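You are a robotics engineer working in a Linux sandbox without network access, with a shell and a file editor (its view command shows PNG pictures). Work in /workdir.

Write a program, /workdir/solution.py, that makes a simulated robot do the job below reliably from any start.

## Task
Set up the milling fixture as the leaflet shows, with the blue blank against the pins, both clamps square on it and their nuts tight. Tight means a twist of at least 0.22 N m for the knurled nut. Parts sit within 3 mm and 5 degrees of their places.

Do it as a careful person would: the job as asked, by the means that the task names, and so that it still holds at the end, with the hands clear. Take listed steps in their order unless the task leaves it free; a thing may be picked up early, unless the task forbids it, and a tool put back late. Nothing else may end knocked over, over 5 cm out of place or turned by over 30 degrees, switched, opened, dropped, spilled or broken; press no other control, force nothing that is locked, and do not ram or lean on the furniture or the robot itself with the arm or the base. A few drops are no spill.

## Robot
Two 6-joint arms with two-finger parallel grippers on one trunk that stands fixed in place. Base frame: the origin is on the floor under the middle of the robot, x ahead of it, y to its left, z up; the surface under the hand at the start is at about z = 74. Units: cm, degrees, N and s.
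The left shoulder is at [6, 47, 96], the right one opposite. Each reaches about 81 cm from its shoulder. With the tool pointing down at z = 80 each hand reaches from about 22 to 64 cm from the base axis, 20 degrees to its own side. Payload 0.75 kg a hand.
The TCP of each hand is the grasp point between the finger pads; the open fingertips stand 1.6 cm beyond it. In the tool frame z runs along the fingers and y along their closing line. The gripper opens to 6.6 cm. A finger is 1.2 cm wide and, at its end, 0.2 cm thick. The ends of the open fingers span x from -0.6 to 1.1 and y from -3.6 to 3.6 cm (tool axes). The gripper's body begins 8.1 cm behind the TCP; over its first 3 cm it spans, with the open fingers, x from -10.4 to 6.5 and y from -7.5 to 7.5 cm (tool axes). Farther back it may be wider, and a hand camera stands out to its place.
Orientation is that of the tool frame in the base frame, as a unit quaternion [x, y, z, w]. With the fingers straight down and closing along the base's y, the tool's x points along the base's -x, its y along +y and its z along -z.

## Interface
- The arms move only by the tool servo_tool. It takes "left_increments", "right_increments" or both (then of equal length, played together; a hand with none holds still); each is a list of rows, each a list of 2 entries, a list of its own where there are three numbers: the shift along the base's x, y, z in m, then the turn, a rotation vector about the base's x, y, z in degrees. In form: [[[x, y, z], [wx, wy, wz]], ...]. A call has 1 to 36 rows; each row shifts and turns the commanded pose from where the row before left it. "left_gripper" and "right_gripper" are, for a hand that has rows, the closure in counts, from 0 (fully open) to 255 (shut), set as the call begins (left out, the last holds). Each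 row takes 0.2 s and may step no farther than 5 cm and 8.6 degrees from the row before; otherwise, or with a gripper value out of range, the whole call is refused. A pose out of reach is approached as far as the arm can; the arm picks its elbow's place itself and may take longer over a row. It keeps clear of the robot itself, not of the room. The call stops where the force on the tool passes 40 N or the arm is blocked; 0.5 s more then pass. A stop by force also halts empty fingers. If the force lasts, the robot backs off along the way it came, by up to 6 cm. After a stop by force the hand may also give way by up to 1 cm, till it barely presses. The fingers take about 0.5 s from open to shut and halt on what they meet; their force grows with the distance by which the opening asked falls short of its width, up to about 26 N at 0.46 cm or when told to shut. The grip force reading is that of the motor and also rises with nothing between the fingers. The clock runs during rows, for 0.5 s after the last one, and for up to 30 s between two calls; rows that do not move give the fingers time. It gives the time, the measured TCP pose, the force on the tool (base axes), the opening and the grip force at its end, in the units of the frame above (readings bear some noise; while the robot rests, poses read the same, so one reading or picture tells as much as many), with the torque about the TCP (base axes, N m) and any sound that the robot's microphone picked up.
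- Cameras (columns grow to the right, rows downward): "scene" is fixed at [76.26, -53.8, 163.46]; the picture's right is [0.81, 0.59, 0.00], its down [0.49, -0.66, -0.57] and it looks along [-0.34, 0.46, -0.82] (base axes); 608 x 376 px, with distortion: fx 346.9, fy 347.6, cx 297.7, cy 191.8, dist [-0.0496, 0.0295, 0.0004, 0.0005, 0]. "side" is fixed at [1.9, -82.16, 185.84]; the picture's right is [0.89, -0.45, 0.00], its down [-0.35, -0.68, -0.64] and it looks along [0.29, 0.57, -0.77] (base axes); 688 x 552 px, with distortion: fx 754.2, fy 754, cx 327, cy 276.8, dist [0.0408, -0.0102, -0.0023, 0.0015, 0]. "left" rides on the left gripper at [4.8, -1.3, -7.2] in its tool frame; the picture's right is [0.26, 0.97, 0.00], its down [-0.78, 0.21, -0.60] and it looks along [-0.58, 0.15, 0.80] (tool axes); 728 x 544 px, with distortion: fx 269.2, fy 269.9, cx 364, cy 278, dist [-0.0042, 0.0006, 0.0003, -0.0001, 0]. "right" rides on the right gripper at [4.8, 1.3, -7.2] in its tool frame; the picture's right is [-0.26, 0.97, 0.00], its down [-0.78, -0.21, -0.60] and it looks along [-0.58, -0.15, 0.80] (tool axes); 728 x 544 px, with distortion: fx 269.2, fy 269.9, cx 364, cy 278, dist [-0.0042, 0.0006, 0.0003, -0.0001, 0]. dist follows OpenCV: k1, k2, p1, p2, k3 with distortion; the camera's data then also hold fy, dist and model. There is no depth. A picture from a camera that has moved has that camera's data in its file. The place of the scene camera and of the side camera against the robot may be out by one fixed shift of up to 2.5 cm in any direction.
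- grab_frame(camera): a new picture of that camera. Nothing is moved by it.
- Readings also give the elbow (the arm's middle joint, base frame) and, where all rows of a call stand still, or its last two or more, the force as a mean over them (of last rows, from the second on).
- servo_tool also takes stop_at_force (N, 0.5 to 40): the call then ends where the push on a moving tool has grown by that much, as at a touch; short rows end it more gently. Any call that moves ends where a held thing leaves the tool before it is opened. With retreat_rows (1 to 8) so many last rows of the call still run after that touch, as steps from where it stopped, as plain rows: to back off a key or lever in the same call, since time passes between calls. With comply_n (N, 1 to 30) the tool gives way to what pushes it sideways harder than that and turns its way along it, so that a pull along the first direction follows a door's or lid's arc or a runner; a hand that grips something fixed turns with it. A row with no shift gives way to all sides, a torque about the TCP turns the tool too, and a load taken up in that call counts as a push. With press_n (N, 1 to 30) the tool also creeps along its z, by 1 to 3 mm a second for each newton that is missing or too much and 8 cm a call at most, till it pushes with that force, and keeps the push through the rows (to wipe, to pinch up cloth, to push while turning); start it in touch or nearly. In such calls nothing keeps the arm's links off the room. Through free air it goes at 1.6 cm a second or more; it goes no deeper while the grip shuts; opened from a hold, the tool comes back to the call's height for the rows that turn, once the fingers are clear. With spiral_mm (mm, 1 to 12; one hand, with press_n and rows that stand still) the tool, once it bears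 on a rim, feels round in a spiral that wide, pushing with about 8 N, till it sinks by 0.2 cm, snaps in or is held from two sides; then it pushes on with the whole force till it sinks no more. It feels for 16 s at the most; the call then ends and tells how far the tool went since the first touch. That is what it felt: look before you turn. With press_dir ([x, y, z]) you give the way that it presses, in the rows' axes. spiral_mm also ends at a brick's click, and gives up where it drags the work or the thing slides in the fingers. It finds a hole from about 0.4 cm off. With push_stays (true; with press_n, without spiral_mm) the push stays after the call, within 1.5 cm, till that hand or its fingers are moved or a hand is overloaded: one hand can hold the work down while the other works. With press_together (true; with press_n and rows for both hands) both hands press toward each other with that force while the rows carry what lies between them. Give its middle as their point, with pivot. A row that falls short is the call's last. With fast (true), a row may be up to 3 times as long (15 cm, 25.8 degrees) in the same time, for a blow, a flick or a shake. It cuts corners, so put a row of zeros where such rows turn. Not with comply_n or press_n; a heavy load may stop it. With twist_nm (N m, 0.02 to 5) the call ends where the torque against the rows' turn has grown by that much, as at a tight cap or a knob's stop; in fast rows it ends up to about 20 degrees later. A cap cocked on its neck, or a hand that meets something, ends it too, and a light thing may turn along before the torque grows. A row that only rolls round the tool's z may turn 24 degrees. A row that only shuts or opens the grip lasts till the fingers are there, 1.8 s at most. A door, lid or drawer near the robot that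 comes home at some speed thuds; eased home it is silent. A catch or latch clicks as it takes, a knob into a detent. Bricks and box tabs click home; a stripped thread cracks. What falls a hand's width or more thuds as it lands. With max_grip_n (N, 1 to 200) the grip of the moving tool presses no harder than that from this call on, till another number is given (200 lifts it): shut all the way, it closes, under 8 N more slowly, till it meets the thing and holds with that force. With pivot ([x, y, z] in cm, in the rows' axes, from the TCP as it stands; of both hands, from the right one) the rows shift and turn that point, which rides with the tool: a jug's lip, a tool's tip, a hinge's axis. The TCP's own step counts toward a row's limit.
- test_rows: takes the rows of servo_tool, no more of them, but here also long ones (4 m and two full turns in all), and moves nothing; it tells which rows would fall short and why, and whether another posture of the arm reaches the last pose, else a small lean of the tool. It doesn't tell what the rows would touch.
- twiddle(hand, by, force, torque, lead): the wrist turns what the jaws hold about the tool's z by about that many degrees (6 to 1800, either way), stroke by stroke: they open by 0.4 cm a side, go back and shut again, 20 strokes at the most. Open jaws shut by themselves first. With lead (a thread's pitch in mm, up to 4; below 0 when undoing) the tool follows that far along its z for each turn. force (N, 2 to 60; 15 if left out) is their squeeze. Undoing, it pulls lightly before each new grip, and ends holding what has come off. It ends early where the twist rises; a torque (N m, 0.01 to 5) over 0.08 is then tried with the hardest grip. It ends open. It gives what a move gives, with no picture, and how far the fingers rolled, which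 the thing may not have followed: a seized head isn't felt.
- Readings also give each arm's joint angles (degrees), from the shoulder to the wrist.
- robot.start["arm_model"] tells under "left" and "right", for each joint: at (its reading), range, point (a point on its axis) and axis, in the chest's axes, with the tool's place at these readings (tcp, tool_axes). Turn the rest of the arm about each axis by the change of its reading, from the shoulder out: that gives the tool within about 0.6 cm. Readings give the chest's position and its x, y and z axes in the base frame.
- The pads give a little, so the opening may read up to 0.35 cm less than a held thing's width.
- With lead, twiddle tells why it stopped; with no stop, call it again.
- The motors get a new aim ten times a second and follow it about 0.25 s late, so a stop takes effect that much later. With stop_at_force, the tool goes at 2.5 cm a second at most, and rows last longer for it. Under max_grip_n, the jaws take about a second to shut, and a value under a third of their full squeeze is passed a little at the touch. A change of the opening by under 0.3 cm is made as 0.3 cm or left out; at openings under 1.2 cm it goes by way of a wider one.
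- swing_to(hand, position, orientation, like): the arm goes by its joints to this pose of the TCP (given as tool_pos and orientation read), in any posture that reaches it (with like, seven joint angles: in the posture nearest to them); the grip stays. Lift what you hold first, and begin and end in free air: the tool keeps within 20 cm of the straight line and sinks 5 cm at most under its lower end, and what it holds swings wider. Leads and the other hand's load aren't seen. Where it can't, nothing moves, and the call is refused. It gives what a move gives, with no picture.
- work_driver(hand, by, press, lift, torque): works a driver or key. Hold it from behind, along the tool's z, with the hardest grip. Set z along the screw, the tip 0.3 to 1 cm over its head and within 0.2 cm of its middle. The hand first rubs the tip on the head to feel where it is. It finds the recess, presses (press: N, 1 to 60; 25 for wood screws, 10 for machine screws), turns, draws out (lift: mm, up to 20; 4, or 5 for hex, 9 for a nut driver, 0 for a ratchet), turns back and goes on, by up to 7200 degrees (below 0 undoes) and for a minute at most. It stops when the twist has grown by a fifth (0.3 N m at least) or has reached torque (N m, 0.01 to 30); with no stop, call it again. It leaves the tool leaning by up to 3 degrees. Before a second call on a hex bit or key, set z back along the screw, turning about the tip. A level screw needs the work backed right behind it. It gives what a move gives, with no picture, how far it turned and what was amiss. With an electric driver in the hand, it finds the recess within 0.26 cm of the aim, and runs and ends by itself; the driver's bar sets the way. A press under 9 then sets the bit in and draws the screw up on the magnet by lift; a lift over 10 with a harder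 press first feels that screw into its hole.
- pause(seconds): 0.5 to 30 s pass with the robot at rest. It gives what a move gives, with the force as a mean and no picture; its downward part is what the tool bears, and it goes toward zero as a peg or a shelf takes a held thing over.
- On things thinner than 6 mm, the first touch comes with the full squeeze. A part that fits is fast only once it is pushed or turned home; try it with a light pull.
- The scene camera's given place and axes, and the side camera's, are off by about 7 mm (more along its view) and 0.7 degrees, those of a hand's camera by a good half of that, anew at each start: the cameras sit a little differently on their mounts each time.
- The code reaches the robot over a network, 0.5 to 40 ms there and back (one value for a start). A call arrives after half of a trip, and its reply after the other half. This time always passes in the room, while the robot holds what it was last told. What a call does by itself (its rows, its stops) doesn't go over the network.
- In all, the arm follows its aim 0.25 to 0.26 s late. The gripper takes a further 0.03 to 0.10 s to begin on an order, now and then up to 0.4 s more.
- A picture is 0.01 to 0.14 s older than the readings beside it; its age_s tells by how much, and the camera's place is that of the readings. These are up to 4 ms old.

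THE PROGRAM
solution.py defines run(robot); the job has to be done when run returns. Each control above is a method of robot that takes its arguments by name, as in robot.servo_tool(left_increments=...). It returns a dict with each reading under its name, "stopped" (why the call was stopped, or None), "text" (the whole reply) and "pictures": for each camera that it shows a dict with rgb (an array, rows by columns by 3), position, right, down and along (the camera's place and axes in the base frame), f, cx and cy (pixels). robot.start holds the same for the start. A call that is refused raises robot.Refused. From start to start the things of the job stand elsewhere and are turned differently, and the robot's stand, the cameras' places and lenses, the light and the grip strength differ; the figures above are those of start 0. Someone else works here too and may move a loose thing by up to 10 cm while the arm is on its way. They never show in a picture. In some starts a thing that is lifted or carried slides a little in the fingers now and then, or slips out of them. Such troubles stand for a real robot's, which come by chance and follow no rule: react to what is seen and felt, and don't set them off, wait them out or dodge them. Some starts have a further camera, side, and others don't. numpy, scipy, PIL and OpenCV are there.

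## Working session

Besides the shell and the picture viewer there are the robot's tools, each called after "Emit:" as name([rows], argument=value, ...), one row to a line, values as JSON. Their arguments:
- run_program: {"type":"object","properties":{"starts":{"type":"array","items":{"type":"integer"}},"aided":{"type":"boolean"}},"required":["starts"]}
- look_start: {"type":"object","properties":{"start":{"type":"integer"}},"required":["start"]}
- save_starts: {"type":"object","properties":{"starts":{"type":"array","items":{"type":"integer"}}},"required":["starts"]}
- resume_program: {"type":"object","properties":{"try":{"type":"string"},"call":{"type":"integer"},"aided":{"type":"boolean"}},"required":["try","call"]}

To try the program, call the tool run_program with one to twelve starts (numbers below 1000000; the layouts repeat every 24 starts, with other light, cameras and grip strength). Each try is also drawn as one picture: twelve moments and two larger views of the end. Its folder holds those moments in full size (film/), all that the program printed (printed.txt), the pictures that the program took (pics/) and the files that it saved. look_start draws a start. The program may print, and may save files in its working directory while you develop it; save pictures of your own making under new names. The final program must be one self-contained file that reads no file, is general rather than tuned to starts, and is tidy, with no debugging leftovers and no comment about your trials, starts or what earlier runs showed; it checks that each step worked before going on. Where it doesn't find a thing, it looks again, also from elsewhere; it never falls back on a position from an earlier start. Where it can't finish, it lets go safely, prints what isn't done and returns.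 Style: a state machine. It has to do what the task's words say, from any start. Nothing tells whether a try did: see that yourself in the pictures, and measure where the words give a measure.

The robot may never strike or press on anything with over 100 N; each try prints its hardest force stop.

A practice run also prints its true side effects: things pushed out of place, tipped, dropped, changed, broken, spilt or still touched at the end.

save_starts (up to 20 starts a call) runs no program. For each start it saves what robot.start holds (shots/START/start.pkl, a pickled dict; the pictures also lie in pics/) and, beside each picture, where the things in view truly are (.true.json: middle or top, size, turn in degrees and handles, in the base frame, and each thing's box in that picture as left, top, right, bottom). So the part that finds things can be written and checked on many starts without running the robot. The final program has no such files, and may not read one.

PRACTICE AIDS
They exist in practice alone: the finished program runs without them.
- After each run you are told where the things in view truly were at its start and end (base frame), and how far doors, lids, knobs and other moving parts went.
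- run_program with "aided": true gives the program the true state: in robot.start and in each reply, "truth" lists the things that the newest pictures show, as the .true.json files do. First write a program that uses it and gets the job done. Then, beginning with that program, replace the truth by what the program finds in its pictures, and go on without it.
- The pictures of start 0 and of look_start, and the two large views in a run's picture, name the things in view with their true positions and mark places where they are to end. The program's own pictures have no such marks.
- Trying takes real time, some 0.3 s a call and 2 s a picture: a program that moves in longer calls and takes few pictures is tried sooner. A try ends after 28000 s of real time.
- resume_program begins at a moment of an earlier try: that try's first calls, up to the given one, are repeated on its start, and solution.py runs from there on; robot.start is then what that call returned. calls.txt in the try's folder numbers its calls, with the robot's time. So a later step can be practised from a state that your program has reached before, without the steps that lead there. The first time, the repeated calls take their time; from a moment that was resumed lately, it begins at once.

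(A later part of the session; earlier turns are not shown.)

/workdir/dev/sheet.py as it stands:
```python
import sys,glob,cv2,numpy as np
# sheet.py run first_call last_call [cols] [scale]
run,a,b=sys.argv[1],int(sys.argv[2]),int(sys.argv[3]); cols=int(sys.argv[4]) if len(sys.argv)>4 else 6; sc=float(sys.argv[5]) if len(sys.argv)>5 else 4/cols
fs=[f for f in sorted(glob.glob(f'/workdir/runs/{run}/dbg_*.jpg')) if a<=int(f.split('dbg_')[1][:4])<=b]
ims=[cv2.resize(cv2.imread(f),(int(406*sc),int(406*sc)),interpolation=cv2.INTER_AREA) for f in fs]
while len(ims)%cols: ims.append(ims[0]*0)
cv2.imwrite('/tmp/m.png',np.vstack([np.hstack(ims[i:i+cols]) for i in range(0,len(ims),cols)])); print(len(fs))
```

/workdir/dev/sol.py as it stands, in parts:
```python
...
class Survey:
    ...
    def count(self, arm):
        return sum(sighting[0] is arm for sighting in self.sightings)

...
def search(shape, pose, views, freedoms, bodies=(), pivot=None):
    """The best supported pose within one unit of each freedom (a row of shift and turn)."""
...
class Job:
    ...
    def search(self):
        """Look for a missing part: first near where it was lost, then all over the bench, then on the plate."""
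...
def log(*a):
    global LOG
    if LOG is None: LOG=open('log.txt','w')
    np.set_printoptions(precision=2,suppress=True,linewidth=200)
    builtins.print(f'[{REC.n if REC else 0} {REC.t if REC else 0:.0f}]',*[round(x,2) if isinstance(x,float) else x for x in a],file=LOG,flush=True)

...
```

```bash
cd /workdir; for x in 102:258:281 103:279:302 95:452:475 99:331:357; do IFS=: read r a b <<< "$x"; echo "## $r"; awk -F'[][ ]' -v a=$a -v b=$b '$2>=a && $2<=b' runs/047_start$r/log.txt | grep -v PRINT | tail -n +2 | cut -c1-170; done
```

```text
## 102
[258 416] ===== 9 clamp [ 49.12 -28.37  74.54] right cost 0.5 open 3.8/3.5 pick [ 48.95 -28.71  75.88] h-117 l10 drop [47.54 -5.7  80.69] h0 l10  cpu 0
[260 424]  see PICK clamp 0.84 [ 0.1 -0.2 -0.7] -0.0 trim [0. 0. 0.]
[263 428]  took [0.6 0.9 0.1] w 2.35
[266 435]  held 0.71 [ 0.9 -0.2  0.9] [0.2 0.  0.1] trim [ 0.5 -0.4 -0. ] w 2.34 
[268 437]  aligned [ 0.6 -0.1  0.7] [ 0.  -0.  -0.2] F [ 4.6  3.8 -1.2]
[269 438]  brought [ 0.2 -0.1  0. ] [-0.   0.1 -0.1] F [ 0.6  1.5 -0.3]
[270 438]  held 0.71 [-0.1 -0.   0. ] [ 0.1 -0.1 -0. ] trim [ 0.2 -0.5 -0. ] w 2.34 
[270 438]  entered [ 0.1 -0.2 19.5] [-0.2 -0.  -0.1] F [ 0.6  1.5 -0.3]
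[271 440]  brought [-0.5 -0.5 -0.4] [-0.2  0.   0.2] F [ 0.3  1.  -0.2]
[272 441]  brought [-0.8 -0.8  0.5] [-0.2  0.1  0.2] F [-4.5 -5.7  3.5]
[275 444]  see PLACED1 clamp 0.77 [-1.7 -0.9  0. ] 0.1
[281 454]  see PLACED3 clamp 0.63 [-2.  -0.6  0. ] 0.1
[281 454] !!! TROUBLE check the clamp does not sit in its place
## 103
[279 412] ===== 9 clamp [ 39.2  -13.62  74.56] left cost 3.2 open 3.8/3.5 pick [ 37.62 -12.65  75.95] h-31 l45 drop [50.33  4.14 80.78] h0 l45  cpu 0
[281 422]  at [-3.7 -1.5 -0.4]
[282 422]  see PICK clamp 0.85 [ 1.1 -0.2  0.2] -0.0 trim [0. 0. 0.]
[285 426]  took [0.1 0.1 0.1] w 2.35
[288 431]  held 0.70 [-1.1  0.1 -0.4] [-0.   0.2  0.1] trim [ 0.  -0.2 -0.3] w 2.35 
[289 432]  aligned [0.6 0.  0.6] [-0.1 -0.2  0.1] F [-0.2  0.5  0.9]
[290 434]  brought [-0.4  0.9 -0.6] [ 0.2 -0.   0.2] F [-0.1 -0.5 -0.1]
[291 434]  held 0.61 [-0.  0.  0.] [-0.  -0.2  0. ] trim [ 0.  -0.2 -0.3] w 2.35 
[291 434]  entered [-0.4  0.9 18.9] [ 0.2 -0.2  0.2] F [-0.1 -0.5 -0.1]
[292 435]  brought [-1.  -0.2  0. ] [ 0.4 -0.   0. ] F [-3.   4.4  0.6]
[293 436]  brought [ 0.2 -0.7  1.4] [ 0.  -0.3 -0.3] F [-0.8 -1.   3.6]
[296 438]  see PLACED1 clamp 0.79 [-2.2 -0.5  0. ] -0.1
[302 449]  see PLACED3 clamp 0.62 [-2.4 -0.6  0. ] -0.2
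[302 449] !!! TROUBLE check the clamp does not sit in its place
## 95
[452 721] ===== 10 clamp [41.52 -3.53 74.53] left cost 3.4 open 3.8/3.5 pick [39.67 -3.53 75.92] h-0 l45 drop [55.43  0.89 80.77] h-0 l45  cpu 0
[455 731]  see PICK clamp 0.69 [1.3 0.3 0.2] 0.0 trim [0. 0. 0.]
[457 734]  took [ 0.5 -1.  -0.1] w 2.38
[459 739]  at [-0.2  3.6 -4.4]
[460 739]  held 0.64 [-0.5 -0.3  0.8] [-0.4  3.6 -0.3] trim [ 0.1 -0.1 -0.4] w 2.38 
[462 742]  aligned [-0.6 -0.6 -1.3] [-0.1 -0.  -0.3] F [ 3.6 -2.1 -2.9]
[463 744]  brought [ 0.5 -1.   0.6] [-0.3 -0.4  0. ] F [-2.   2.4  0. ]
[464 744]  held 0.61 [ 0.1 -0.  -0.1] [-0.1  0.   0.1] trim [ 0.5 -0.  -0.3] w 2.38 
[464 744]  entered [ 0.8 -0.9 20.3] [-0.2 -0.4  0. ] F [-2.   2.4  0. ]
[465 745]  brought [-0.3 -0.8 -1.6] [-0.1  0.  -0.3] F [-0.5  0.6  0.1]
[466 746]  brought [-0.2 -0.1  0.6] [-0.  -0.  -0.1] F [-5.7  6.7  3.3]
[469 749]  see PLACED1 clamp 0.77 [-1.8  0.2  0. ] -0.2
[475 760]  see PLACED3 clamp 0.61 [-2.  -0.3  0. ] -0.3
[475 760] !!! TROUBLE check the clamp does not sit in its place
## 99
[331 506] ===== 10 clamp [31.46  1.4  74.46] left cost 0.1 open 3.8/3.5 pick [31.85  1.4  75.8 ] h-0 l10 drop [47.69  5.85 80.66] h-0 l10  cpu 0
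[334 515]  see PICK clamp 0.78 [0.5 0.4 0.4] 0.3 trim [0. 0. 0.]
[338 519]  took [-1.5 -2.1 -0.3] w 2.35
[340 524]  at [ 4.   1.4 -3.6]
[341 524]  held 0.70 [-0.2 -0.3  0.2] [-0.   0.1  0.4] trim [-0.3  0.1  0.1] w 2.35 
[344 526]  aligned [ 4.1 -0.1  0.9] [-0.  -0.1 -0. ] F [ 5.  -5.8 -2. ]
[345 528]  brought [ 2.3  0.8 -4. ] [0.2 0.3 0.1] F [ 1.5 -0.3 -0.8]
[346 528]  held 0.71 [-0.1 -0.  -0.2] [ 0.1 -0.7  0.2] trim [-0.3 -0.3 -0.3] w 2.35 
[346 528]  entered [ 2.5  0.4 15.1] [ 0.2 -0.5 -0.1] F [ 1.5 -0.3 -0.8]
[347 529]  brought [-0.2 -0.1 -3.9] [ 0.3  0.4 -0.1] F [-2.8  1.9  1.4]
[348 530]  brought [ 2.2 -1.1  0.8] [-0.2 -0.  -0.1] F [ 3.4 -3.2 -2.9]
[351 533]  see PLACED1 clamp 0.70 [ 1.8 -0.9  0. ] 0.0
[357 543]  see PLACED3 clamp 0.56 [ 1.8 -1.   0. ] 0.0
[357 543] !!! TROUBLE check the clamp does not sit in its place
```

```bash
cd /workdir; awk -F'[][ ]' '$2>=157 && $2<=215' runs/047_start100/log.txt | grep -v PRINT | cut -c1-170; python3 dev/sheet.py 047_start100 157 200 5
```

```text
[157 226]  see CHECK pin 0.57 [ 2.2 -4.7  0.2] -0.6 trim [0. 0. 0.]
[157 226] ===== 5 pin [34.22  8.55 74.61] right cost 1.8 open 2.8/2.5 pick [33.1   8.1  75.87] h22 l40 drop [44.29 -5.24 78.3 ] h-179 l-50  cpu 0
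[160 235]  see PICK pin 0.58 [-1.4  1.6  1.1] 0.8 trim [0. 0. 0.]
[163 239]  took [ 0.3 -0.4 -0.2] w 1.25
[166 247]  held 0.48 [-0.8  0.4  1.9] [ 0.  -0.4  0.1] trim [-0.5 -0.4 -0.7] w 1.25 
[167 249]  aligned [ 0.1 -0.1  1.3] [-0.1 -0.1  0. ] F [-2.  -3.5  2.3]
[168 250]  brought [ 1.  -0.6  3.9] [-0.1 -0.4 -0. ] F [-4.9 -6.2  5.3]
[170 251]  held 0.58 [ 1.2 -0.   1.5] [ 0.  12.7  0. ] trim [-0.3 -0.1 -0.4] w 1.25 
[170 251] !!! TROUBLE place the pin has turned in the fingers
[173 253]  held 0.49 [ 0.3 -0.  -0.5] [ 0.  -0.4  0. ] trim [-0.6  0.1 -0.5] w 1.25 
[173 253] recover -> PLACE
[175 257]  held 0.54 [-0.4  0.   0.8] [0.  0.3 0. ] trim [-0.3  0.3 -0.2] w 1.25 
[176 258]  aligned [-0.1  0.2  0.3] [-0.3 -0.2 -0. ] F [-3.2 -5.7  1.1]
[177 259]  brought [1.2 1.5 4.7] [ 0.3 -0.7 -0. ] F [-0.4 -0.8  4.6]
[179 260]  held 0.55 [-0.1  0.   0.1] [-0.  -0.1 -0. ] trim [-0.4  0.2 -0.2] w 1.25 
[181 262]  aligned [0.4 0.1 1.7] [-0.1 -0.1  0. ] F [-3.2 -2.6 -1.3]
[182 264]  brought [2.8 0.  4.2] [ 0.  -0.9 -0. ] F [-2.3 -2.3  3.4]
[184 265]  held 0.57 [ 0.1 -0.  -0. ] [-0.   0.6 -0. ] trim [-0.3  0.5 -0.3] w 1.25 
[185 266]  aligned [ 0.6 -0.2 -0.3] [-0.3 -0.1 -0. ] F [ 0.1  0.5 -3.4]
[186 267]  brought [ 1.8 -0.8  4.4] [ 0.  -0.6  0. ] F [-1.3 -1.2  5.5]
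[187 284]  press [ 1.3 -0.6 -0.3] None
[191 286]  held 0.55 [ 0.1 -0.   0.1] [0.  0.8 0. ] trim [-0.4  0.4 -0.3] w 1.25 
[194 289]  aligned [-0.3 -0.8 -0. ] [-0.3  0.  -0. ] F [ 0.3 -0.2  0.7]
[195 291]  brought [ 1.5 -1.   4.3] [-0.4 -0.5 -0. ] F [-3.5 -5.4  5.3]
[196 303]  press [-1.3  9.2 -0.1] None
[199 305] !!! TROUBLE place the pin did not go in
[202 307]  held 0.65 [ 1.  -0.   1.2] [ 0.  10.4  0. ] trim [-0.4  0.3  0. ] w 1.25 
[202 307] recover -> PLACE
[204 310]  held 0.60 [-0.3 -0.1  0.6] [0.1 0.4 0. ] trim [-0.2  0.3 -0. ] w 1.25 
[206 312]  aligned [-0.7  0.1 -1.3] [-0.   0.2  0. ] F [ 5.1  7.7 -2.5]
[207 313]  brought [-0.3 -1.2  2. ] [-0.3  0.   0. ] F [-2.2 -3.5  3.5]
[208 313]  held 0.66 [-0.2 -0.1  0.4] [ 0.1 -0.2  0. ] trim [-0.2  0.6 -0.3] w 1.25 
[209 315]  brought [4.1 2.5 6.4] [ 0.3 -0.7 -0. ] F [-1.9 -2.6  4.9]
[210 331]  press [ 0.3 -3.5  0. ] None
[214 334]  held 0.60 [ 0.  -0.   0.5] [0.1 0.4 0. ] trim [-0.3  0.5  0.1] w 1.25 
9
```

View /tmp/m.png

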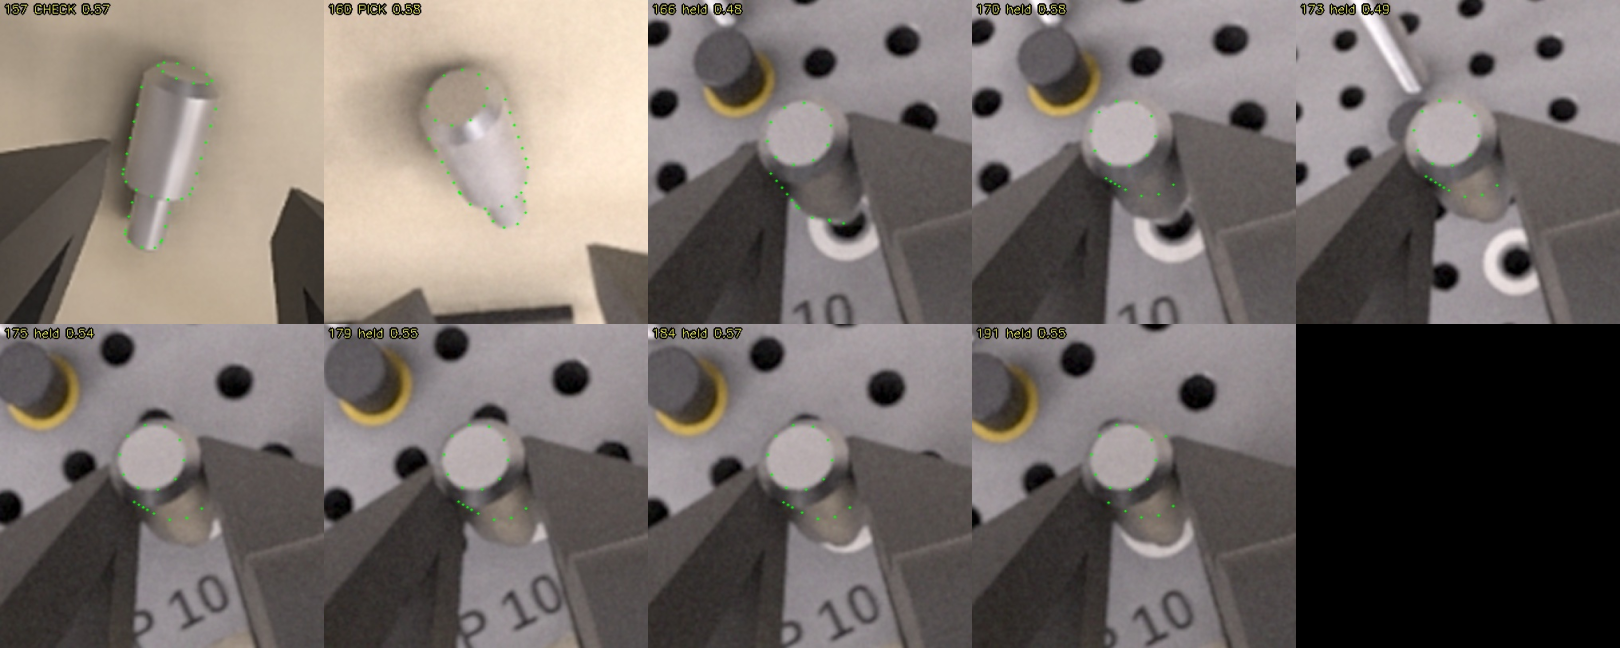

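```bash
cd /workdir; awk -F'[][ ]' '$2>=101 && $2<=128' runs/047_start92/log.txt | grep -v PRINT | cut -c1-170; awk -F'[][ ]' '$2>=174 && $2<=262' runs/047_start92/log.txt | grep -v PRINT | cut -c1-170; python3 dev/sheet.py 047_start92 101 122 5; cp /tmp/m.png /tmp/m1.png;  python3 dev/sheet.py 047_start92 214 260 5
```

```text
[101 163]  see CHECK button 0.69 [ 1.7 -0.  -0.7] -0.2 trim [0. 0. 0.]
[101 163] ===== 1 button [26.67 -8.5  74.69] left cost 3.8 open 2.8/2.5 pick [27.21 -7.21 75.95] h-113 l40 drop [ 36.17 -13.96  78.17] h135 l-50  cpu 0
[104 172]  see PICK button 0.74 [0.1 1.  1.5] 0.2 trim [0. 0. 0.]
[106 175]  took [-0.3  0.6  0. ] w 1.25
[109 183]  held 0.39 [ 0.3 -0.2 -0.3] [-0.  0. -0.] trim [ 1.1 -1.5  1.3] w 1.25 [0.39, 0.41]
[110 184]  aligned [-0.6  0.1 -0.3] [ 0.   0.1 -0. ] F [ 0.  -1.3  1.4]
[111 186]  brought [ 1.4 -1.6  6.2] [-0.6 -0.4  0. ] F [-1.5  5.8  5.1]
[113 187]  held 0.59 [-11.1   0.    1.5] [ 0.   0.4 -0. ] trim [ 1.2 -1.6  1.5] w 1.25 [0.37, 0.37, 0.3, 0.3, 0.32, 0.39, 0.59, 0.54, 0.53, 0.29, 0.23]
[114 190]  aligned [-0.6 -0.6  1.4] [-0.2  0.1 -0. ] F [ 0.8  0.9 -2.6]
[115 191]  brought [-1.3 -0.5 -0.5] [-0.2  0.1  0. ] F [-2.6  5.2  2.9]
[116 191]  held 0.60 [-5.6 -0.3  4.4] [ 0.1 -0.5  0.2] trim [ 1.1 -1.7  1.4] w 1.25 
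[116 191]  entered [-1.4  0.1  0.8] [ 0.3  0.2 -0. ] F [-2.6  5.2  2.9]
[127 213] check -> SEARCH
[174 274]  NOTE on top plate [array([ 36.11, -13.56,  77.26]), array([ 36.7 , -14.46,  76.99]), array([ 39.47, -18.76,  77.02])] cpu 34
[174 274] search -> CHOOSE [ 40.06 -14.86  76.46] [('button', 48.4, 11.3, 74.8), ('button', 36.1, -13.6, 77.3)]
[174 274] ===== 1 button [ 36.11 -13.56  77.26] right cost 5.7 open 2.8/2.5 pick [ 36.01 -12.16  78.52] h-86 l40 drop [ 36.43 -13.76  78.17] h120 l-50  cpu 1
[176 308]  see PICK button 0.55 [ 0.1  1.  -0.2] -0.2 trim [-0.1 -0.   0. ]
[178 312]  took [ 0.5  0.7 -0.9] w 1.25
[181 320]  held 0.41 [-1.1  0.4  1.7] [ 0.  -1.5  0.1] trim [-0.  -0.2  0.7] w 1.25 
[184 323]  aligned [ 0.4 -0.2  1.1] [-0.2 -0.2  0. ] F [ 1.2  4.9 -4.5]
[185 324]  brought [ 0.1 -0.4  4.9] [-0.4 -0.2  0. ] F [-3.  -6.6  7.6]
[187 325]  held 0.38 [-0.2  0.2  0.3] [-0.   0.5  0. ] trim [ 0.3 -0.   0.6] w 1.25 [0.38, 0.36]
[187 325]  aligned [ 0.5 -0.   0. ] [-0.8 -0.4  0. ] F [ 3.8  6.5 -2.7]
[188 327]  brought [-0.4 -1.5  0.4] [-0.6 -0.1  0. ] F [-0.9 -0.9  1. ]
[189 327]  held 0.52 [ 0.4  0.2 -1. ] [-0.   1.5 -0. ] trim [-0.1  0.2  0.2] w 1.25 
[190 329]  brought [-0.6 -1.3  1.3] [-0.5 -0.1  0. ] F [ 0.4  2.  -2.5]
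[190 329]  entered [-0.6 -1.3  4.8] [-0.5 -0.1  0. ] F [ 0.4  2.  -2.5]
[193 331]  see PLACED1 button 0.58 [-0.   0.1  3.2] 0.0
[199 342]  see PLACED3 button 0.48 [ 0.1 -0.1  0.5] 0.0
[199 342] ===== 2 button [48.36 11.34 74.77] left cost 13.9 open 2.8/2.8 pick [48.81 11.46 75.81] h-165 l0 drop [41.04  1.5  75.8 ] h-0 l0 RELAY cpu 2
[202 354]  see PICK button 0.70 [-1.8  0.  -0.9] 0.1 trim [0. 0. 0.]
[204 356]  took [-0.2  0.6  0.6] w 1.25
[207 365]  held 0.68 [ 0.9 -0.2 -1.1] [-0.   1.8  0.1] trim [0. 0. 0.] w 1.25 
[210 368]  aligned [-0.2  0.5 -0.9] [0.  0.1 0. ] F [-4.2  5.5  1.7]
[211 370]  brought [ 0.6 -1.5  3.5] [ 0. -0.  0.] F [-6.4  7.9  3. ]
[214 372]  see CHECK button 0.74 [ 1.1 -1.4 -0.8] -0.4 trim [0. 0. 0.]
[214 372] ===== 2 button [41.61  1.37 74.68] right cost 6.0 open 2.8/2.5 pick [40.2   1.38 75.94] h-0 l40 drop [ 37.96 -18.22  78.17] h150 l-50  cpu 3
[217 385]  see PICK button 0.70 [-1.6 -0.8  0.5] -0.1 trim [0. 0. 0.]
[220 388]  took [-1.7  0.2 -0.2] w 1.25
[223 396]  held 0.50 [-1.8  0.1  3.4] [-0.  12.9 -0. ] trim [-0.  -0.2  0.2] w 1.25 
[223 396] !!! TROUBLE place the button has turned in the fingers
[226 399]  held 0.55 [ 0.2  0.1 -0.3] [0.  5.9 0. ] trim [-0.1 -0.4 -0.3] w 1.25 
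[226 399] recover -> PLACE
[228 402]  held 0.72 [0.1 0.  0. ] [0.  2.9 0. ] trim [-0.   0.2  0.1] w 1.25 
[229 403]  aligned [ 0.5  0.2 -0.1] [ 0.1 -0.2 -0. ] F [-1.7 -1.5  0.4]
[230 405]  brought [0.6 0.6 3. ] [ 0.2 -0.2  0. ] F [0.5 1.2 5.5]
[231 405]  held 0.73 [ 0.1  0.  -0.3] [ 0.  -0.5  0. ] trim [-0.1  0.2 -0.2] w 1.25 
[232 406]  brought [ 3.1 -0.5  6.7] [-0.3 -0.7  0. ] F [-2.4 -3.4 10.9]
[233 423]  press [-0.5 -0.7 -7. ] None
[237 426]  held 0.67 [ 3.5  0.3 -3.4] [ -0.1 -52.2  -0.1] trim [-0.2  0.2 -0.5] w 1.25 [0.25, 0.32, 0.49, 0.67, 0.67, 0.32, 0.3, 0.3, 0.27, 0.28, 0.13]
[237 426] !!! TROUBLE place the button has turned in the fingers
[240 428]  held 0.65 [ 0.4  0.2 -0.7] [ 0.  -0.6 -0.1] trim [-0.   0.  -0.4] w 1.25 
[240 428] recover -> PLACE
[243 438]  held 0.68 [-0.   0.1  0.1] [ 0.  -0.2  0.1] trim [0. 0. 0.] w 1.25 
[244 440]  aligned [-0.   0.1 -0.1] [-0.1 -0.  -0.1] F [0.7 0.5 1.6]
[245 442]  brought [-0.2  0.   3.4] [-0.1 -0.   0.1] F [-0.2 -1.   7.8]
[248 445]  see CHECK button 0.76 [-0.5  0.4 -0.8] -0.1 trim [0. 0. 0.]
[248 445] ===== 2 button [28.95 -5.96 74.68] right cost 6.2 open 2.8/2.5 pick [28.41 -4.66 75.94] h-68 l40 drop [ 38.16 -17.96  78.17] h135 l-50  cpu 3
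[250 452]  see PICK button 0.60 [-0.1  1.1  1. ] -0.1 trim [0. 0. 0.]
[252 455]  took [ 0.4  0.9 -0.4] w 1.25
[255 463]  held 0.36 [-1.7  0.6  1.6] [-0.1 -0.1 -0. ] trim [-0.1 -0.2  0.2] w 1.25 [0.36, 0.36, 0.27, 0.27, 0.43, 0.43, 0.55, 0.48, 0.48, 0.1, 0.16]
[257 465]  aligned [0.5 0.6 0.7] [ 0.2 -0.1  0. ] F [ 1.2  3.2 -2.9]
[258 467]  brought [ 0.6 -0.3  5.5] [-0.3 -0.3  0. ] F [-5.5 -6.6  8.8]
[260 467]  held 0.53 [-0.1  0.2  0.2] [-0.  -0.6 -0. ] trim [0.1 0.2 0.3] w 1.25 
[260 467]  aligned [0.3 0.4 1.2] [ 0.1  0.1 -0. ] F [ 1.7  3.6 -3.9]
[261 469]  brought [ 0.6 -0.1  5.2] [-0.1 -0.4 -0. ] F [-4.6 -6.4 10. ]
5
13
```

View /tmp/m1.png

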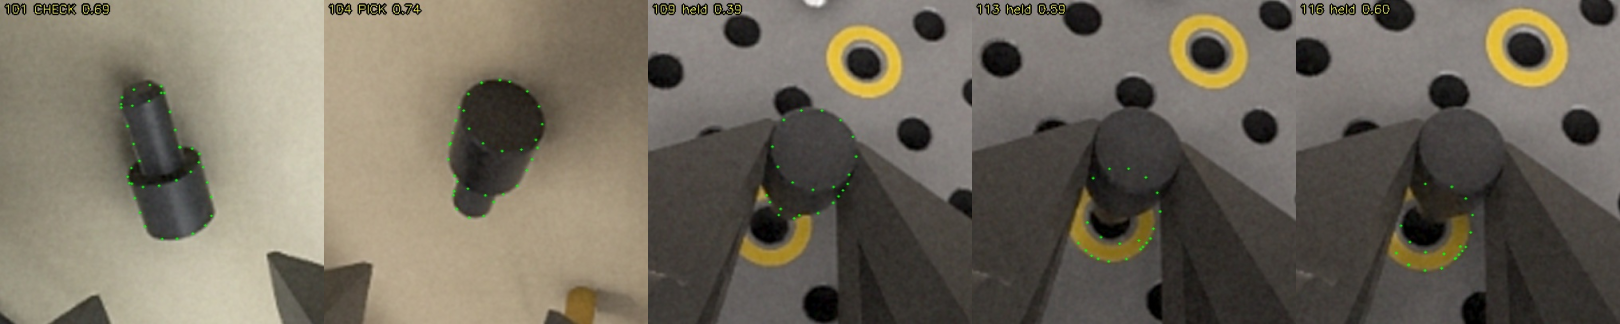

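View /tmp/m.png

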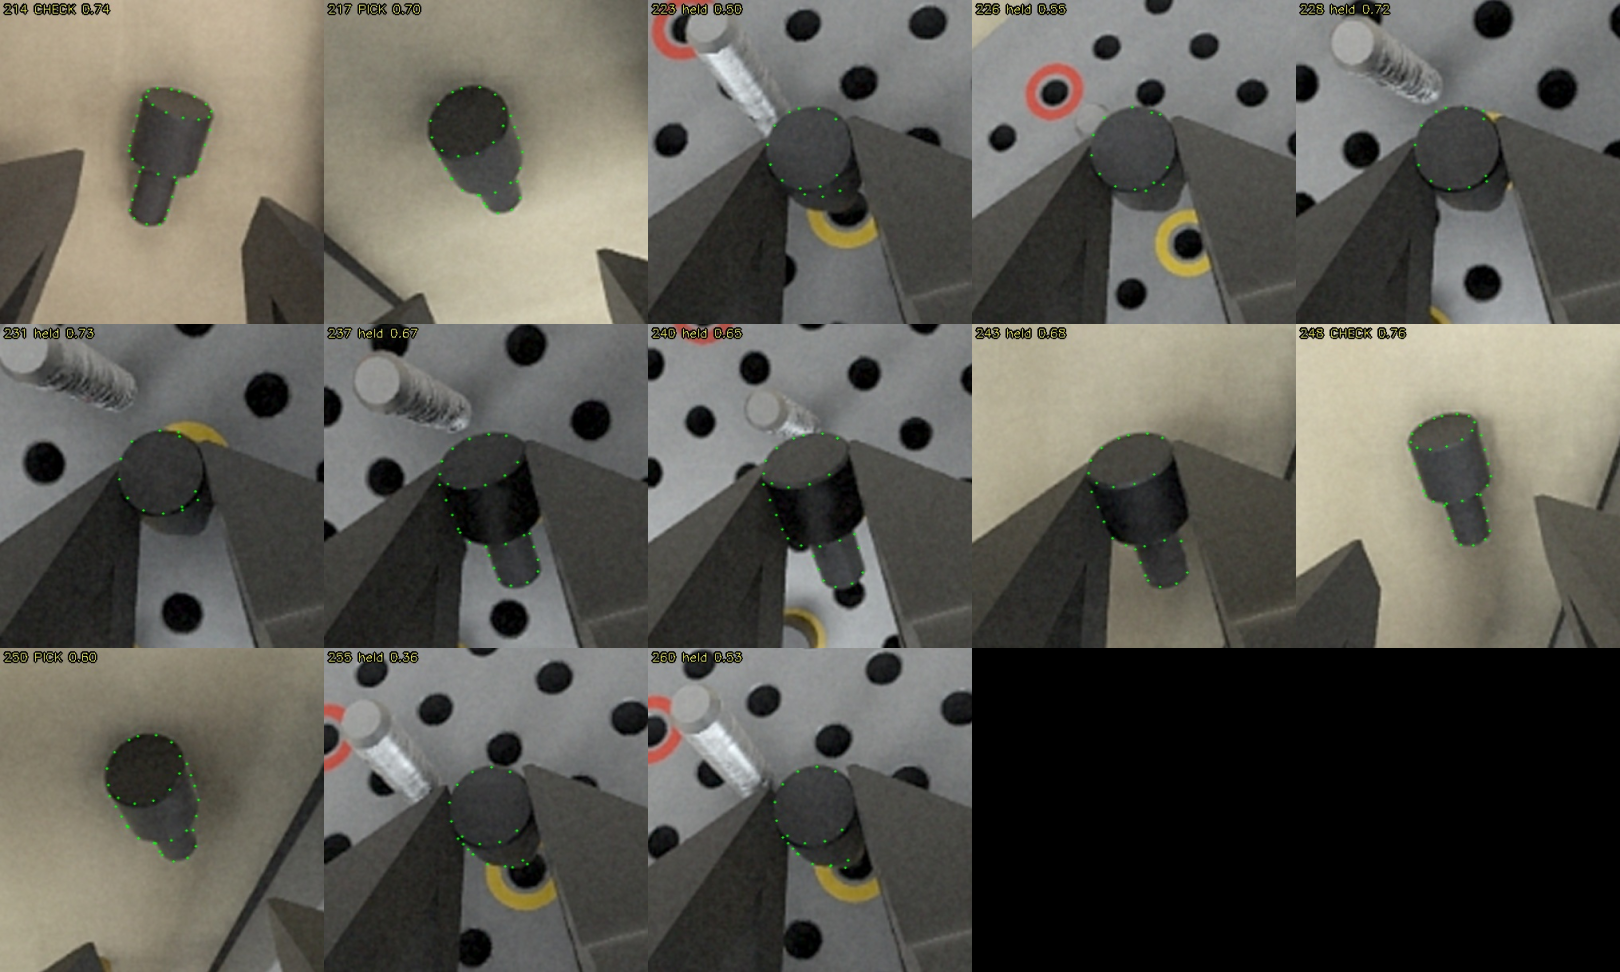

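```bash
cd /workdir; cat src/50_plan.py
```

```text
# ---------------------------------------------------------------- planning

# The gripper keeps clear of the robot's deck on the far side of this plane.
DECK_NORMAL, DECK_DISTANCE = np.array([0.866, 0, 0.5]), 65.0


@dataclass(eq=False)
class Hold:
    """A way to hold a part: its pose in the tool's frame.

    A rough hold, aslant or end to end, only serves to lift a lying peg to a better spot; it gives the span it needs.
    """
    pose: np.ndarray
    cost: float
    lying: bool = False
    span: float = 0.0


@dataclass
class Carry:
    """One arm's way with a part: the tool's pose where it takes it and where it leaves it."""
    cost: float
    arm: Arm
    hold: Hold
    pick: np.ndarray
    opening: float
    place: Place
    drop: np.ndarray
    leaving: float


def holding(point, heading, lean, depth):
    """The part's pose in a tool that pinches a point of it, with the fingers' lowest corner so far below that."""
    corner = np.array([0.38 + 0.55 * np.sign(lean) * min(1, abs(lean) / (10 * DEG)), 0, 1.6])
    down = np.array([np.sin(lean), 0, np.cos(lean)])
    pinch = np.array([0.38, 0, corner[2] - (depth - (corner[0] - 0.38) * down[0]) / down[2]])
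    return frame(pinch) @ inverse(tool_frame(point, heading, lean))


@functools.cache
def holds_of(kind):
    holds = []
    for degrees in (0, 10, 18, 25, 30, 35, 40, 45, 50, -10, -18, -25, -30, -35, -40, -45, -50):
        lean = degrees * DEG
        cost = 0.6 * (degrees / 40) ** 2 + 0.008 * max(0, abs(degrees) - 40) ** 2 + 0.8 * (degrees < 0)
        if kind == "blank":
            holds += [Hold(holding([0, y, 0.8], np.pi / 2, lean, 0.6), cost + 2 * abs(y)) for y in (0, -1, 1)]
        elif kind == "clamp":
            holds += [Hold(holding([x, 0, 0.8], heading, lean, 0.6), cost + 0.6 * abs(x - 1.4))
                      for x in (1.4, 0, 3) for heading in (0, np.pi)]
        elif kind == "washer":
            holds.append(Hold(holding([0, 0, 0.2], 0, lean, 0.45), cost))
            if abs(degrees) < 20:
                holds.append(Hold(holding([0, 0, 0.25], 0, lean, 0.24), cost + 2))
        elif kind == "nut":
            holds.append(Hold(holding([0, 0, 1.15], 0, lean, 0.7), cost))
        else:
            length, lying = HEIGHTS[kind], frame(rotation=rot_y(np.pi / 2))
            height = min(length - 0.4, 2.5)
            shank_hidden = degrees < 15
            holds.append(Hold(holding([0, 0, height], 0, lean, 0.7), cost + 0.5 * shank_hidden))
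            ways = [(height, heading, 0.0) for heading in (0, 180) if degrees % 10 == 0 or abs(degrees) == 45]
            if abs(degrees) in (0, 25, 35, 45):
                ways += [(height, heading, 2.7) for heading in (40, 140, 220, 320)]
                ways += [(length / 2, heading, length) for heading in (90, 270)]
            for along, heading, span in ways:
                pose = holding([along, 0, 0], heading * DEG, lean, 0.56) @ lying
                holds.append(Hold(pose, cost + (7 if span else 1), True, span))
    return holds


def turns_of(kind):
    """The turns about its own z under which a part is the same."""
    step = {"blank": 180, "clamp": 360}.get(kind, 15)
    return [frame(rotation=rot_z(angle)) for angle in np.arange(0, 360, step) * DEG]


def strain(arm, tool):
    """How awkward a pose is for an arm: 0 when easy, more where it has failed before, infinite when out of reach."""
    q = arm.solve(tool)
    if q is None:
        return np.inf
    spare = np.minimum(q - JOINT_LOW, JOINT_HIGH - q) / DEG
    over_deck = carry(chain(arm.shoulder, q)[0], [-3, 0, -8]) @ DECK_NORMAL - DECK_DISTANCE
    if over_deck < 0:
        return np.inf
    limits = 2 * (np.maximum(1 - np.r_[spare, over_deck] / [20, 10, 20, 30, 20, 25, 2], 0) ** 2).sum()
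    failures = sum(np.all(np.abs(twist(other, tool)) < np.repeat([1.5, 12 * DEG], 3)) for other in arm.failed)
    return float(limits + 0.05 * q[5] ** 2 + 3 * failures)


def crowding(around, bench, tool, opening, closed=0.0):
    """The cost of having the hand near other things as it comes down to a pose; infinite where it would touch."""
    fingers = np.vstack([carry(pose, shape.corners) for shape, pose in fingers_at(tool, opening)])
    if carry(tool, PALM.corners)[:, 2].min() < bench + 0.4 or fingers[:, 2].min() < bench - 0.05:
        return np.inf
    gap = around.hand_gap(tool, opening, closed)
    if gap > 0.05:
        gap = min(gap, around.hand_gap(shifted(tool, 1.5 * UP), opening))
    return 5 * max(0, 1 - gap / 0.8) ** 2 if gap > 0.05 else np.inf


class Stance:
    """The best ways for the hands to have one part at one pose."""

    def __init__(self, world, part, pose, spares):
        self.kind, self.pose, self.spares = part.kind, pose, spares
        self.bench = min(world.bench, carry(pose, part.shape.corners)[:, 2].min())
        self.around = Surroundings(world.bodies(part), pose[:3, 3])
        self.found = {}

    def best(self, arm, hold):
        """The cost, the tool's pose and the fingers' opening."""
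        if (arm, hold) not in self.found:
            tools = [self.pose @ turn @ inverse(hold.pose) for turn in turns_of(self.kind)]
            tools = [tool for tool in tools if abs(tool[2, 1]) < 0.1 and tool[2, 2] < -0.62]
            best, width = (np.inf, None, None), WIDTHS[self.kind]
            for cost, tool in sorted(((strain(arm, tool), tool) for tool in tools), key=lambda pair: pair[0]):
                if cost < best[0] and arm.solve(shifted(tool, 4 * UP), 3 * DEG) is not None:
                    for spare, extra in self.spares:
                        opening = (hold.span or width) + 2 * spare
                        if cost + extra < best[0]:
                            total = cost + extra + crowding(self.around, self.bench, tool, opening, width - 0.15)
                            best = min(best, (total, tool, opening), key=lambda way: way[0])
            self.found[arm, hold] = best
        return self.found[arm, hold]


TAKING, LEAVING = ((0.7, 0), (0.45, 0.6), (0.3, 1.5)), ((0.55, 0), (0.35, 0.3))
RELAY_COST = 4.0


def ranked(stance, arms):
    """Each arm and hold that is possible in a stance, the cheapest first."""
    ways = [(stance.best(arm, hold)[0] + hold.cost, arm, hold) for arm in arms for hold in holds_of(stance.kind)]
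    return sorted([way for way in ways if way[0] < np.inf], key=lambda way: way[0])


def cheapest(ways, stance):
    """The way that is best when it also has to serve in another stance."""
    best = (np.inf, None, None)
    for cost, arm, hold in ways:
        if cost < best[0]:
            best = min(best, (cost + stance.best(arm, hold)[0], arm, hold), key=lambda way: way[0])
    return best


def central_spots(world, arms):
    """Spots on the bench, those that suit both arms first."""
    spots = [spot for spot in level_grid([42, 0, world.bench], 18, 31, 0.4).reshape(-1, 3) if world.margin(spot) > 4]
    return sorted(spots, key=lambda spot: max(np.linalg.norm(spot - arm.shoulder) for arm in arms))


def relay_places(world, part, arms):
    """Free places that suit both arms, each with the cost of leaving the part there."""
    places = []
    if part.kind in PEGS:
        places = [(0, in_hole(world.plate, hole)) for hole in np.flatnonzero((RINGS == "-") & (HOLES[:, 0] < -2))]
        places = [(cost, place) for cost, place in places if not world.occupied(Thing(part.kind, place.pose))
                  and np.linalg.norm(place.pose[:3, 3] - part.pose[:3, 3]) > 1]
        if is_upright(part.pose):
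            return places
    rest = rests(part.kind)[-1][0]
    turns = np.arange(0, {"blank": 180, "washer": 1, "nut": 1}.get(part.kind, 360), 22.5) * DEG
    used = []
    for spot in central_spots(world, arms):
        if len(used) < 10 and all(np.linalg.norm(spot - other) > 3 for other in used):
            around = Surroundings(world.bodies(part), spot, 12)
            poses = [frame(spot, rot_z(turn)) @ rest for turn in turns]
            poses = [pose for pose in poses if around.gap(part.shape, pose) > 1.5
                     and min(map(world.margin, carry(pose, part.shape.corners))) > 1.5]
            places += [(2 * (part.kind in PEGS), Place(pose)) for pose in poses]
            used += [spot] if poses else []
    return places


def plan_carry(world, arms, part, goal, held=None, direct=True):
    """The next carry on the best way to the goal: straight there, or to a place where the part is taken anew.

    For a part that is in a hand already, held gives the arm and the hold.
    """
    start = Stance(world, part, part.pose, TAKING)
    end = Stance(world, part, shifted(goal.pose, goal.release * UP), LEAVING)
    firsts = [(0, *held)] if held else ranked(start, arms)
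    best, arm, hold = cheapest(firsts if direct else [], end)
    choice = (arm, hold, goal, end)
    if firsts and best > RELAY_COST + firsts[0][0]:
        lasts = ranked(end, arms)
        for extra, place in relay_places(world, part, arms):
            middle = Stance(world, part, place.pose, TAKING)
            cost, arm, hold = cheapest(firsts[:20], middle)
            cost += RELAY_COST + extra
            if cost < best:
                onward = cheapest([way for way in lasts if way[2].lying != is_upright(place.pose)][:12], middle)[0]
                cost += onward if onward < np.inf else 30 if place.entry else 60
            if cost < best:
                best, choice = cost, (arm, hold, place, middle)
    if best == np.inf:
        return None
    arm, hold, place, stance = choice
    return Carry(best, arm, hold, *start.best(arm, hold)[1:], place, *stance.best(arm, hold)[1:])


@dataclass
class Drag:
    """A level stroke with the shut fingertips pressed on a part, and where it should leave the part."""
    cost: float
    arm: Arm
    start: np.ndarray
    stroke: np.ndarray
    result: np.ndarray


def slid(part, point, stroke):
    """The poses through which a flat part trails when a point of it is moved."""
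    poses, count = [part.pose], int(np.linalg.norm(stroke) / 0.7) + 1
    for _ in range(count):
        middle = carry(poses[-1], part.shape.middle)
        across = np.cross(UP, carry(poses[-1], point) - middle)
        turn = across @ stroke / count / (part.shape.radius ** 2 + across @ across)
        poses.append(moved(poses[-1], np.r_[stroke / count - turn * across, turn * UP], middle))
    return poses


def drag_start(world, arm, around, contact, stroke):
    """The cost and the tool's pose for shut fingertips on a point, clear for a stroke."""
    best = (np.inf, None)
    for lean in (0, 15, 25, 32, 37, 42):
        tool = tool_frame(contact, arm.bearing(contact), lean * DEG)
        tool = shifted(tool, contact - carry(tool, FINGERTIP + [0.5 if lean else 0, 0, 0.3]))
        poses = [shifted(tool, share * stroke) for share in (-0.05, 0.5, 1)]
        cost = np.mean([strain(arm, pose) for pose in poses])
        if cost < best[0]:
            cost += np.mean([crowding(around, world.bench, pose, 0) for pose in poses])
            best = min(best, (cost, tool), key=lambda way: way[0])
    return best


def plan_drag(world, arms, part):
    """A drag that brings a far or hemmed-in blank or clamp to where it can be picked up; or None."""
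    arm = min(arms, key=lambda arm: np.linalg.norm(arm.shoulder - part.middle))
    inward = unit((arm.shoulder - part.middle) * [1, 1, 0])
    around = Surroundings(world.bodies(part), part.middle)
    points = box([0], (-6.2, 0, 6.2), [1.2]) if part.kind == "blank" else box((1.4, 4.3), [0], [1.2])
    least, best = min(0.5, around.gap(part.shape, shifted(part.pose, 0.1 * UP))), None
    for point, swerve, length in itertools.product(points, (0, 35, -35, 70, -70), (3, 6, 9)):
        stroke = rot_z(swerve * DEG) @ inward * length
        cost, start = drag_start(world, arm, around, carry(part.pose, point), stroke)
        if cost + 0.15 * length >= (best.cost if best else np.inf):
            continue
        poses = slid(part, point, stroke)
        gap = min(around.gap(part.shape, shifted(pose, 0.1 * UP)) for pose in poses[1:])
        if gap >= least and min(map(world.margin, carry(poses[-1], part.shape.corners))) > 3:
            picks = ranked(Stance(world, part, poses[-1], TAKING), [arm])
            cost += picks[0][0] if picks else 20 - length * np.cos(swerve * DEG)
            cost += 0.15 * length + 2 * max(0, 1.5 - gap)
            if best is None or cost < best.cost:
                best = Drag(cost, arm, start, stroke, poses[-1])
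    return best
```

```bash
cd /workdir; cat > dev/t57.py <<'E'
import re,glob,collections,sys
S=collections.defaultdict(list)
for f in sorted(glob.glob('/workdir/runs/0*/log.txt')):
    run=f.split('/')[-2]
    if run[:3] not in sys.argv[1:]: continue
    blocks=re.split(r'\n(?=\[\d+ \d+\] =====)',open(f).read())
    for b in blocks[1:]:
        h=b.split('\n')[0]
        m=re.search(r'\[(\d+) \d+\] ===== \d+ (button|pin|post) .*drop .* l(-?\d+) (RELAY)?',h)
        if not m or m[4]: continue
        lean=int(m[3]); n=b.count(' aligned'); tr=b.count('!!! TROUBLE')+b.count('not where'); 
        key='<=-35' if lean<=-35 else '-35..5' if lean<5 else '5..20' if lean<=20 else '..35' if lean<=35 else '..45' if lean<=45 else '>45'
        S[key].append((run,int(m[1]),m[2],n,tr,lean))
for k,v in S.items():
    print(k,len(v),'first try',sum(x[3]==1 and not x[4] for x in v),'troubled',sum(x[4]>0 for x in v),'mean aligns %.1f'%(sum(x[3] for x in v)/len(v)))
    if k in('<=-35','>45','-35..5'): print('   ',[x for x in v] if len(v)<45 else [x for x in v if x[4]])
E
python3 dev/t57.py 026 030 031 032 035 045 046 047
```

```text
..35 99 first try 61 troubled 2 mean aligns 1.5
5..20 237 first try 164 troubled 3 mean aligns 1.4
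-35..5 36 first try 26 troubled 1 mean aligns 1.4
    [('026_start36', 89, 'button', 2, 0, 0), ('026_start36', 110, 'pin', 1, 0, 0), ('026_start36', 128, 'pin', 1, 0, 0), ('026_start36', 146, 'pin', 1, 0, 0), ('026_start37', 58, 'button', 1, 0, 0), ('026_start37', 74, 'button', 1, 0, 0), ('026_start37', 89, 'button', 2, 0, 0), ('026_start37', 111, 'pin', 1, 0, 0), ('026_start37', 127, 'pin', 2, 0, 0), ('026_start37', 171, 'post', 3, 0, 0), ('026_start40', 56, 'button', 1, 0, 0), ('026_start40', 99, 'pin', 1, 0, 0), ('026_start40', 115, 'pin', 1, 0, 0), ('026_start41', 129, 'pin', 1, 0, 0), ('026_start41', 146, 'pin', 3, 0, 0), ('026_start42', 58, 'button', 0, 0, 0), ('026_start42', 233, 'post', 1, 0, 0), ('030_start44', 216, 'post', 1, 0, 0), ('030_start45', 66, 'button', 1, 0, 0), ('030_start45', 102, 'button', 1, 0, 0), ('030_start45', 118, 'pin', 1, 0, 0), ('030_start45', 135, 'pin', 2, 0, 0), ('030_start45', 155, 'pin', 1, 0, 0), ('030_start47', 129, 'pin', 2, 0, 0), ('030_start48', 94, 'button', 1, 0, 0), ('030_start48', 212, 'post', 1, 0, 0), ('030_start50', 66, 'button', 1, 0, 0), ('030_start50', 80, 'button', 1, 0, 0), ('030_start50', 96, 'button', 3, 0, 0), ('030_start50', 121, 'pin', 1, 0, 0), ('030_start50', 136, 'pin', 1, 0, 0), ('030_start50', 150, 'pin', 1, 0, 0), ('030_start51', 66, 'button', 1, 0, 0), ('030_start51', 83, 'button', 1, 0, 0), ('030_start51', 97, 'button', 4, 6, 0), ('046_start80', 87, 'button', 1, 0, 0)]
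..45 61 first try 35 troubled 2 mean aligns 1.7
<=-35 41 first try 16 troubled 11 mean aligns 2.0
    [('026_start40', 170, 'pin', 0, 1, -50), ('030_start44', 113, 'button', 2, 0, -50), ('030_start44', 185, 'pin', 1, 0, -50), ('030_start46', 104, 'button', 2, 0, -50), ('030_start47', 232, 'post', 1, 0, -50), ('030_start48', 117, 'button', 1, 0, -50), ('030_start49', 242, 'post', 1, 0, -50), ('031_start52', 181, 'button', 3, 3, -50), ('031_start54', 95, 'button', 3, 2, -50), ('031_start55', 120, 'button', 1, 1, -50), ('031_start55', 196, 'button', 1, 2, -50), ('031_start56', 267, 'button', 3, 0, -50), ('035_start64', 185, 'pin', 1, 0, -50), ('035_start68', 107, 'button', 1, 5, -50), ('035_start69', 141, 'button', 1, 0, -50), ('035_start70', 101, 'button', 3, 0, -50), ('035_start71', 189, 'post', 1, 0, -50), ('045_start73', 197, 'post', 3, 0, -50), ('045_start75', 159, 'pin', 3, 0, -50), ('045_start76', 174, 'pin', 1, 0, -50), ('045_start78', 127, 'button', 1, 0, -50), ('046_start82', 212, 'post', 2, 0, -50), ('046_start84', 145, 'button', 1, 0, -50), ('046_start88', 158, 'pin', 2, 0, -50), ('046_start89', 125, 'button', 1, 0, -50), ('047_start100', 157, 'pin', 13, 4, -50), ('047_start100', 350, 'pin', 1, 0, -50), ('047_start102', 121, 'button', 1, 0, -50), ('047_start92', 101, 'button', 2, 1, -50), ('047_start92', 174, 'button', 2, 0, -50), ('047_start92', 214, 'button', 2, 2, -50), ('047_start92', 248, 'button', 3, 0, -50), ('047_start92', 316, 'pin', 1, 0, -50), ('047_start93', 123, 'button', 0, 1, -50), ('047_start93', 155, 'button', 4, 0, -50), ('047_start94', 102, 'button', 1, 0, -50), ('047_start95', 141, 'button', 0, 3, -45), ('047_start95', 182, 'button', 3, 0, -50), ('047_start95', 303, 'post', 3, 0, -50), ('047_start97', 205, 'post', 3, 0, -50), ('047_start99',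 155, 'pin', 1, 0, -50)]
>45 4 first try 3 troubled 0 mean aligns 1.8
    [('026_start42', 100, 'button', 4, 0, 50), ('045_start73', 161, 'post', 1, 0, 50), ('046_start80', 111, 'button', 1, 0, 50), ('047_start97', 167, 'post', 1, 0, 50)]
```

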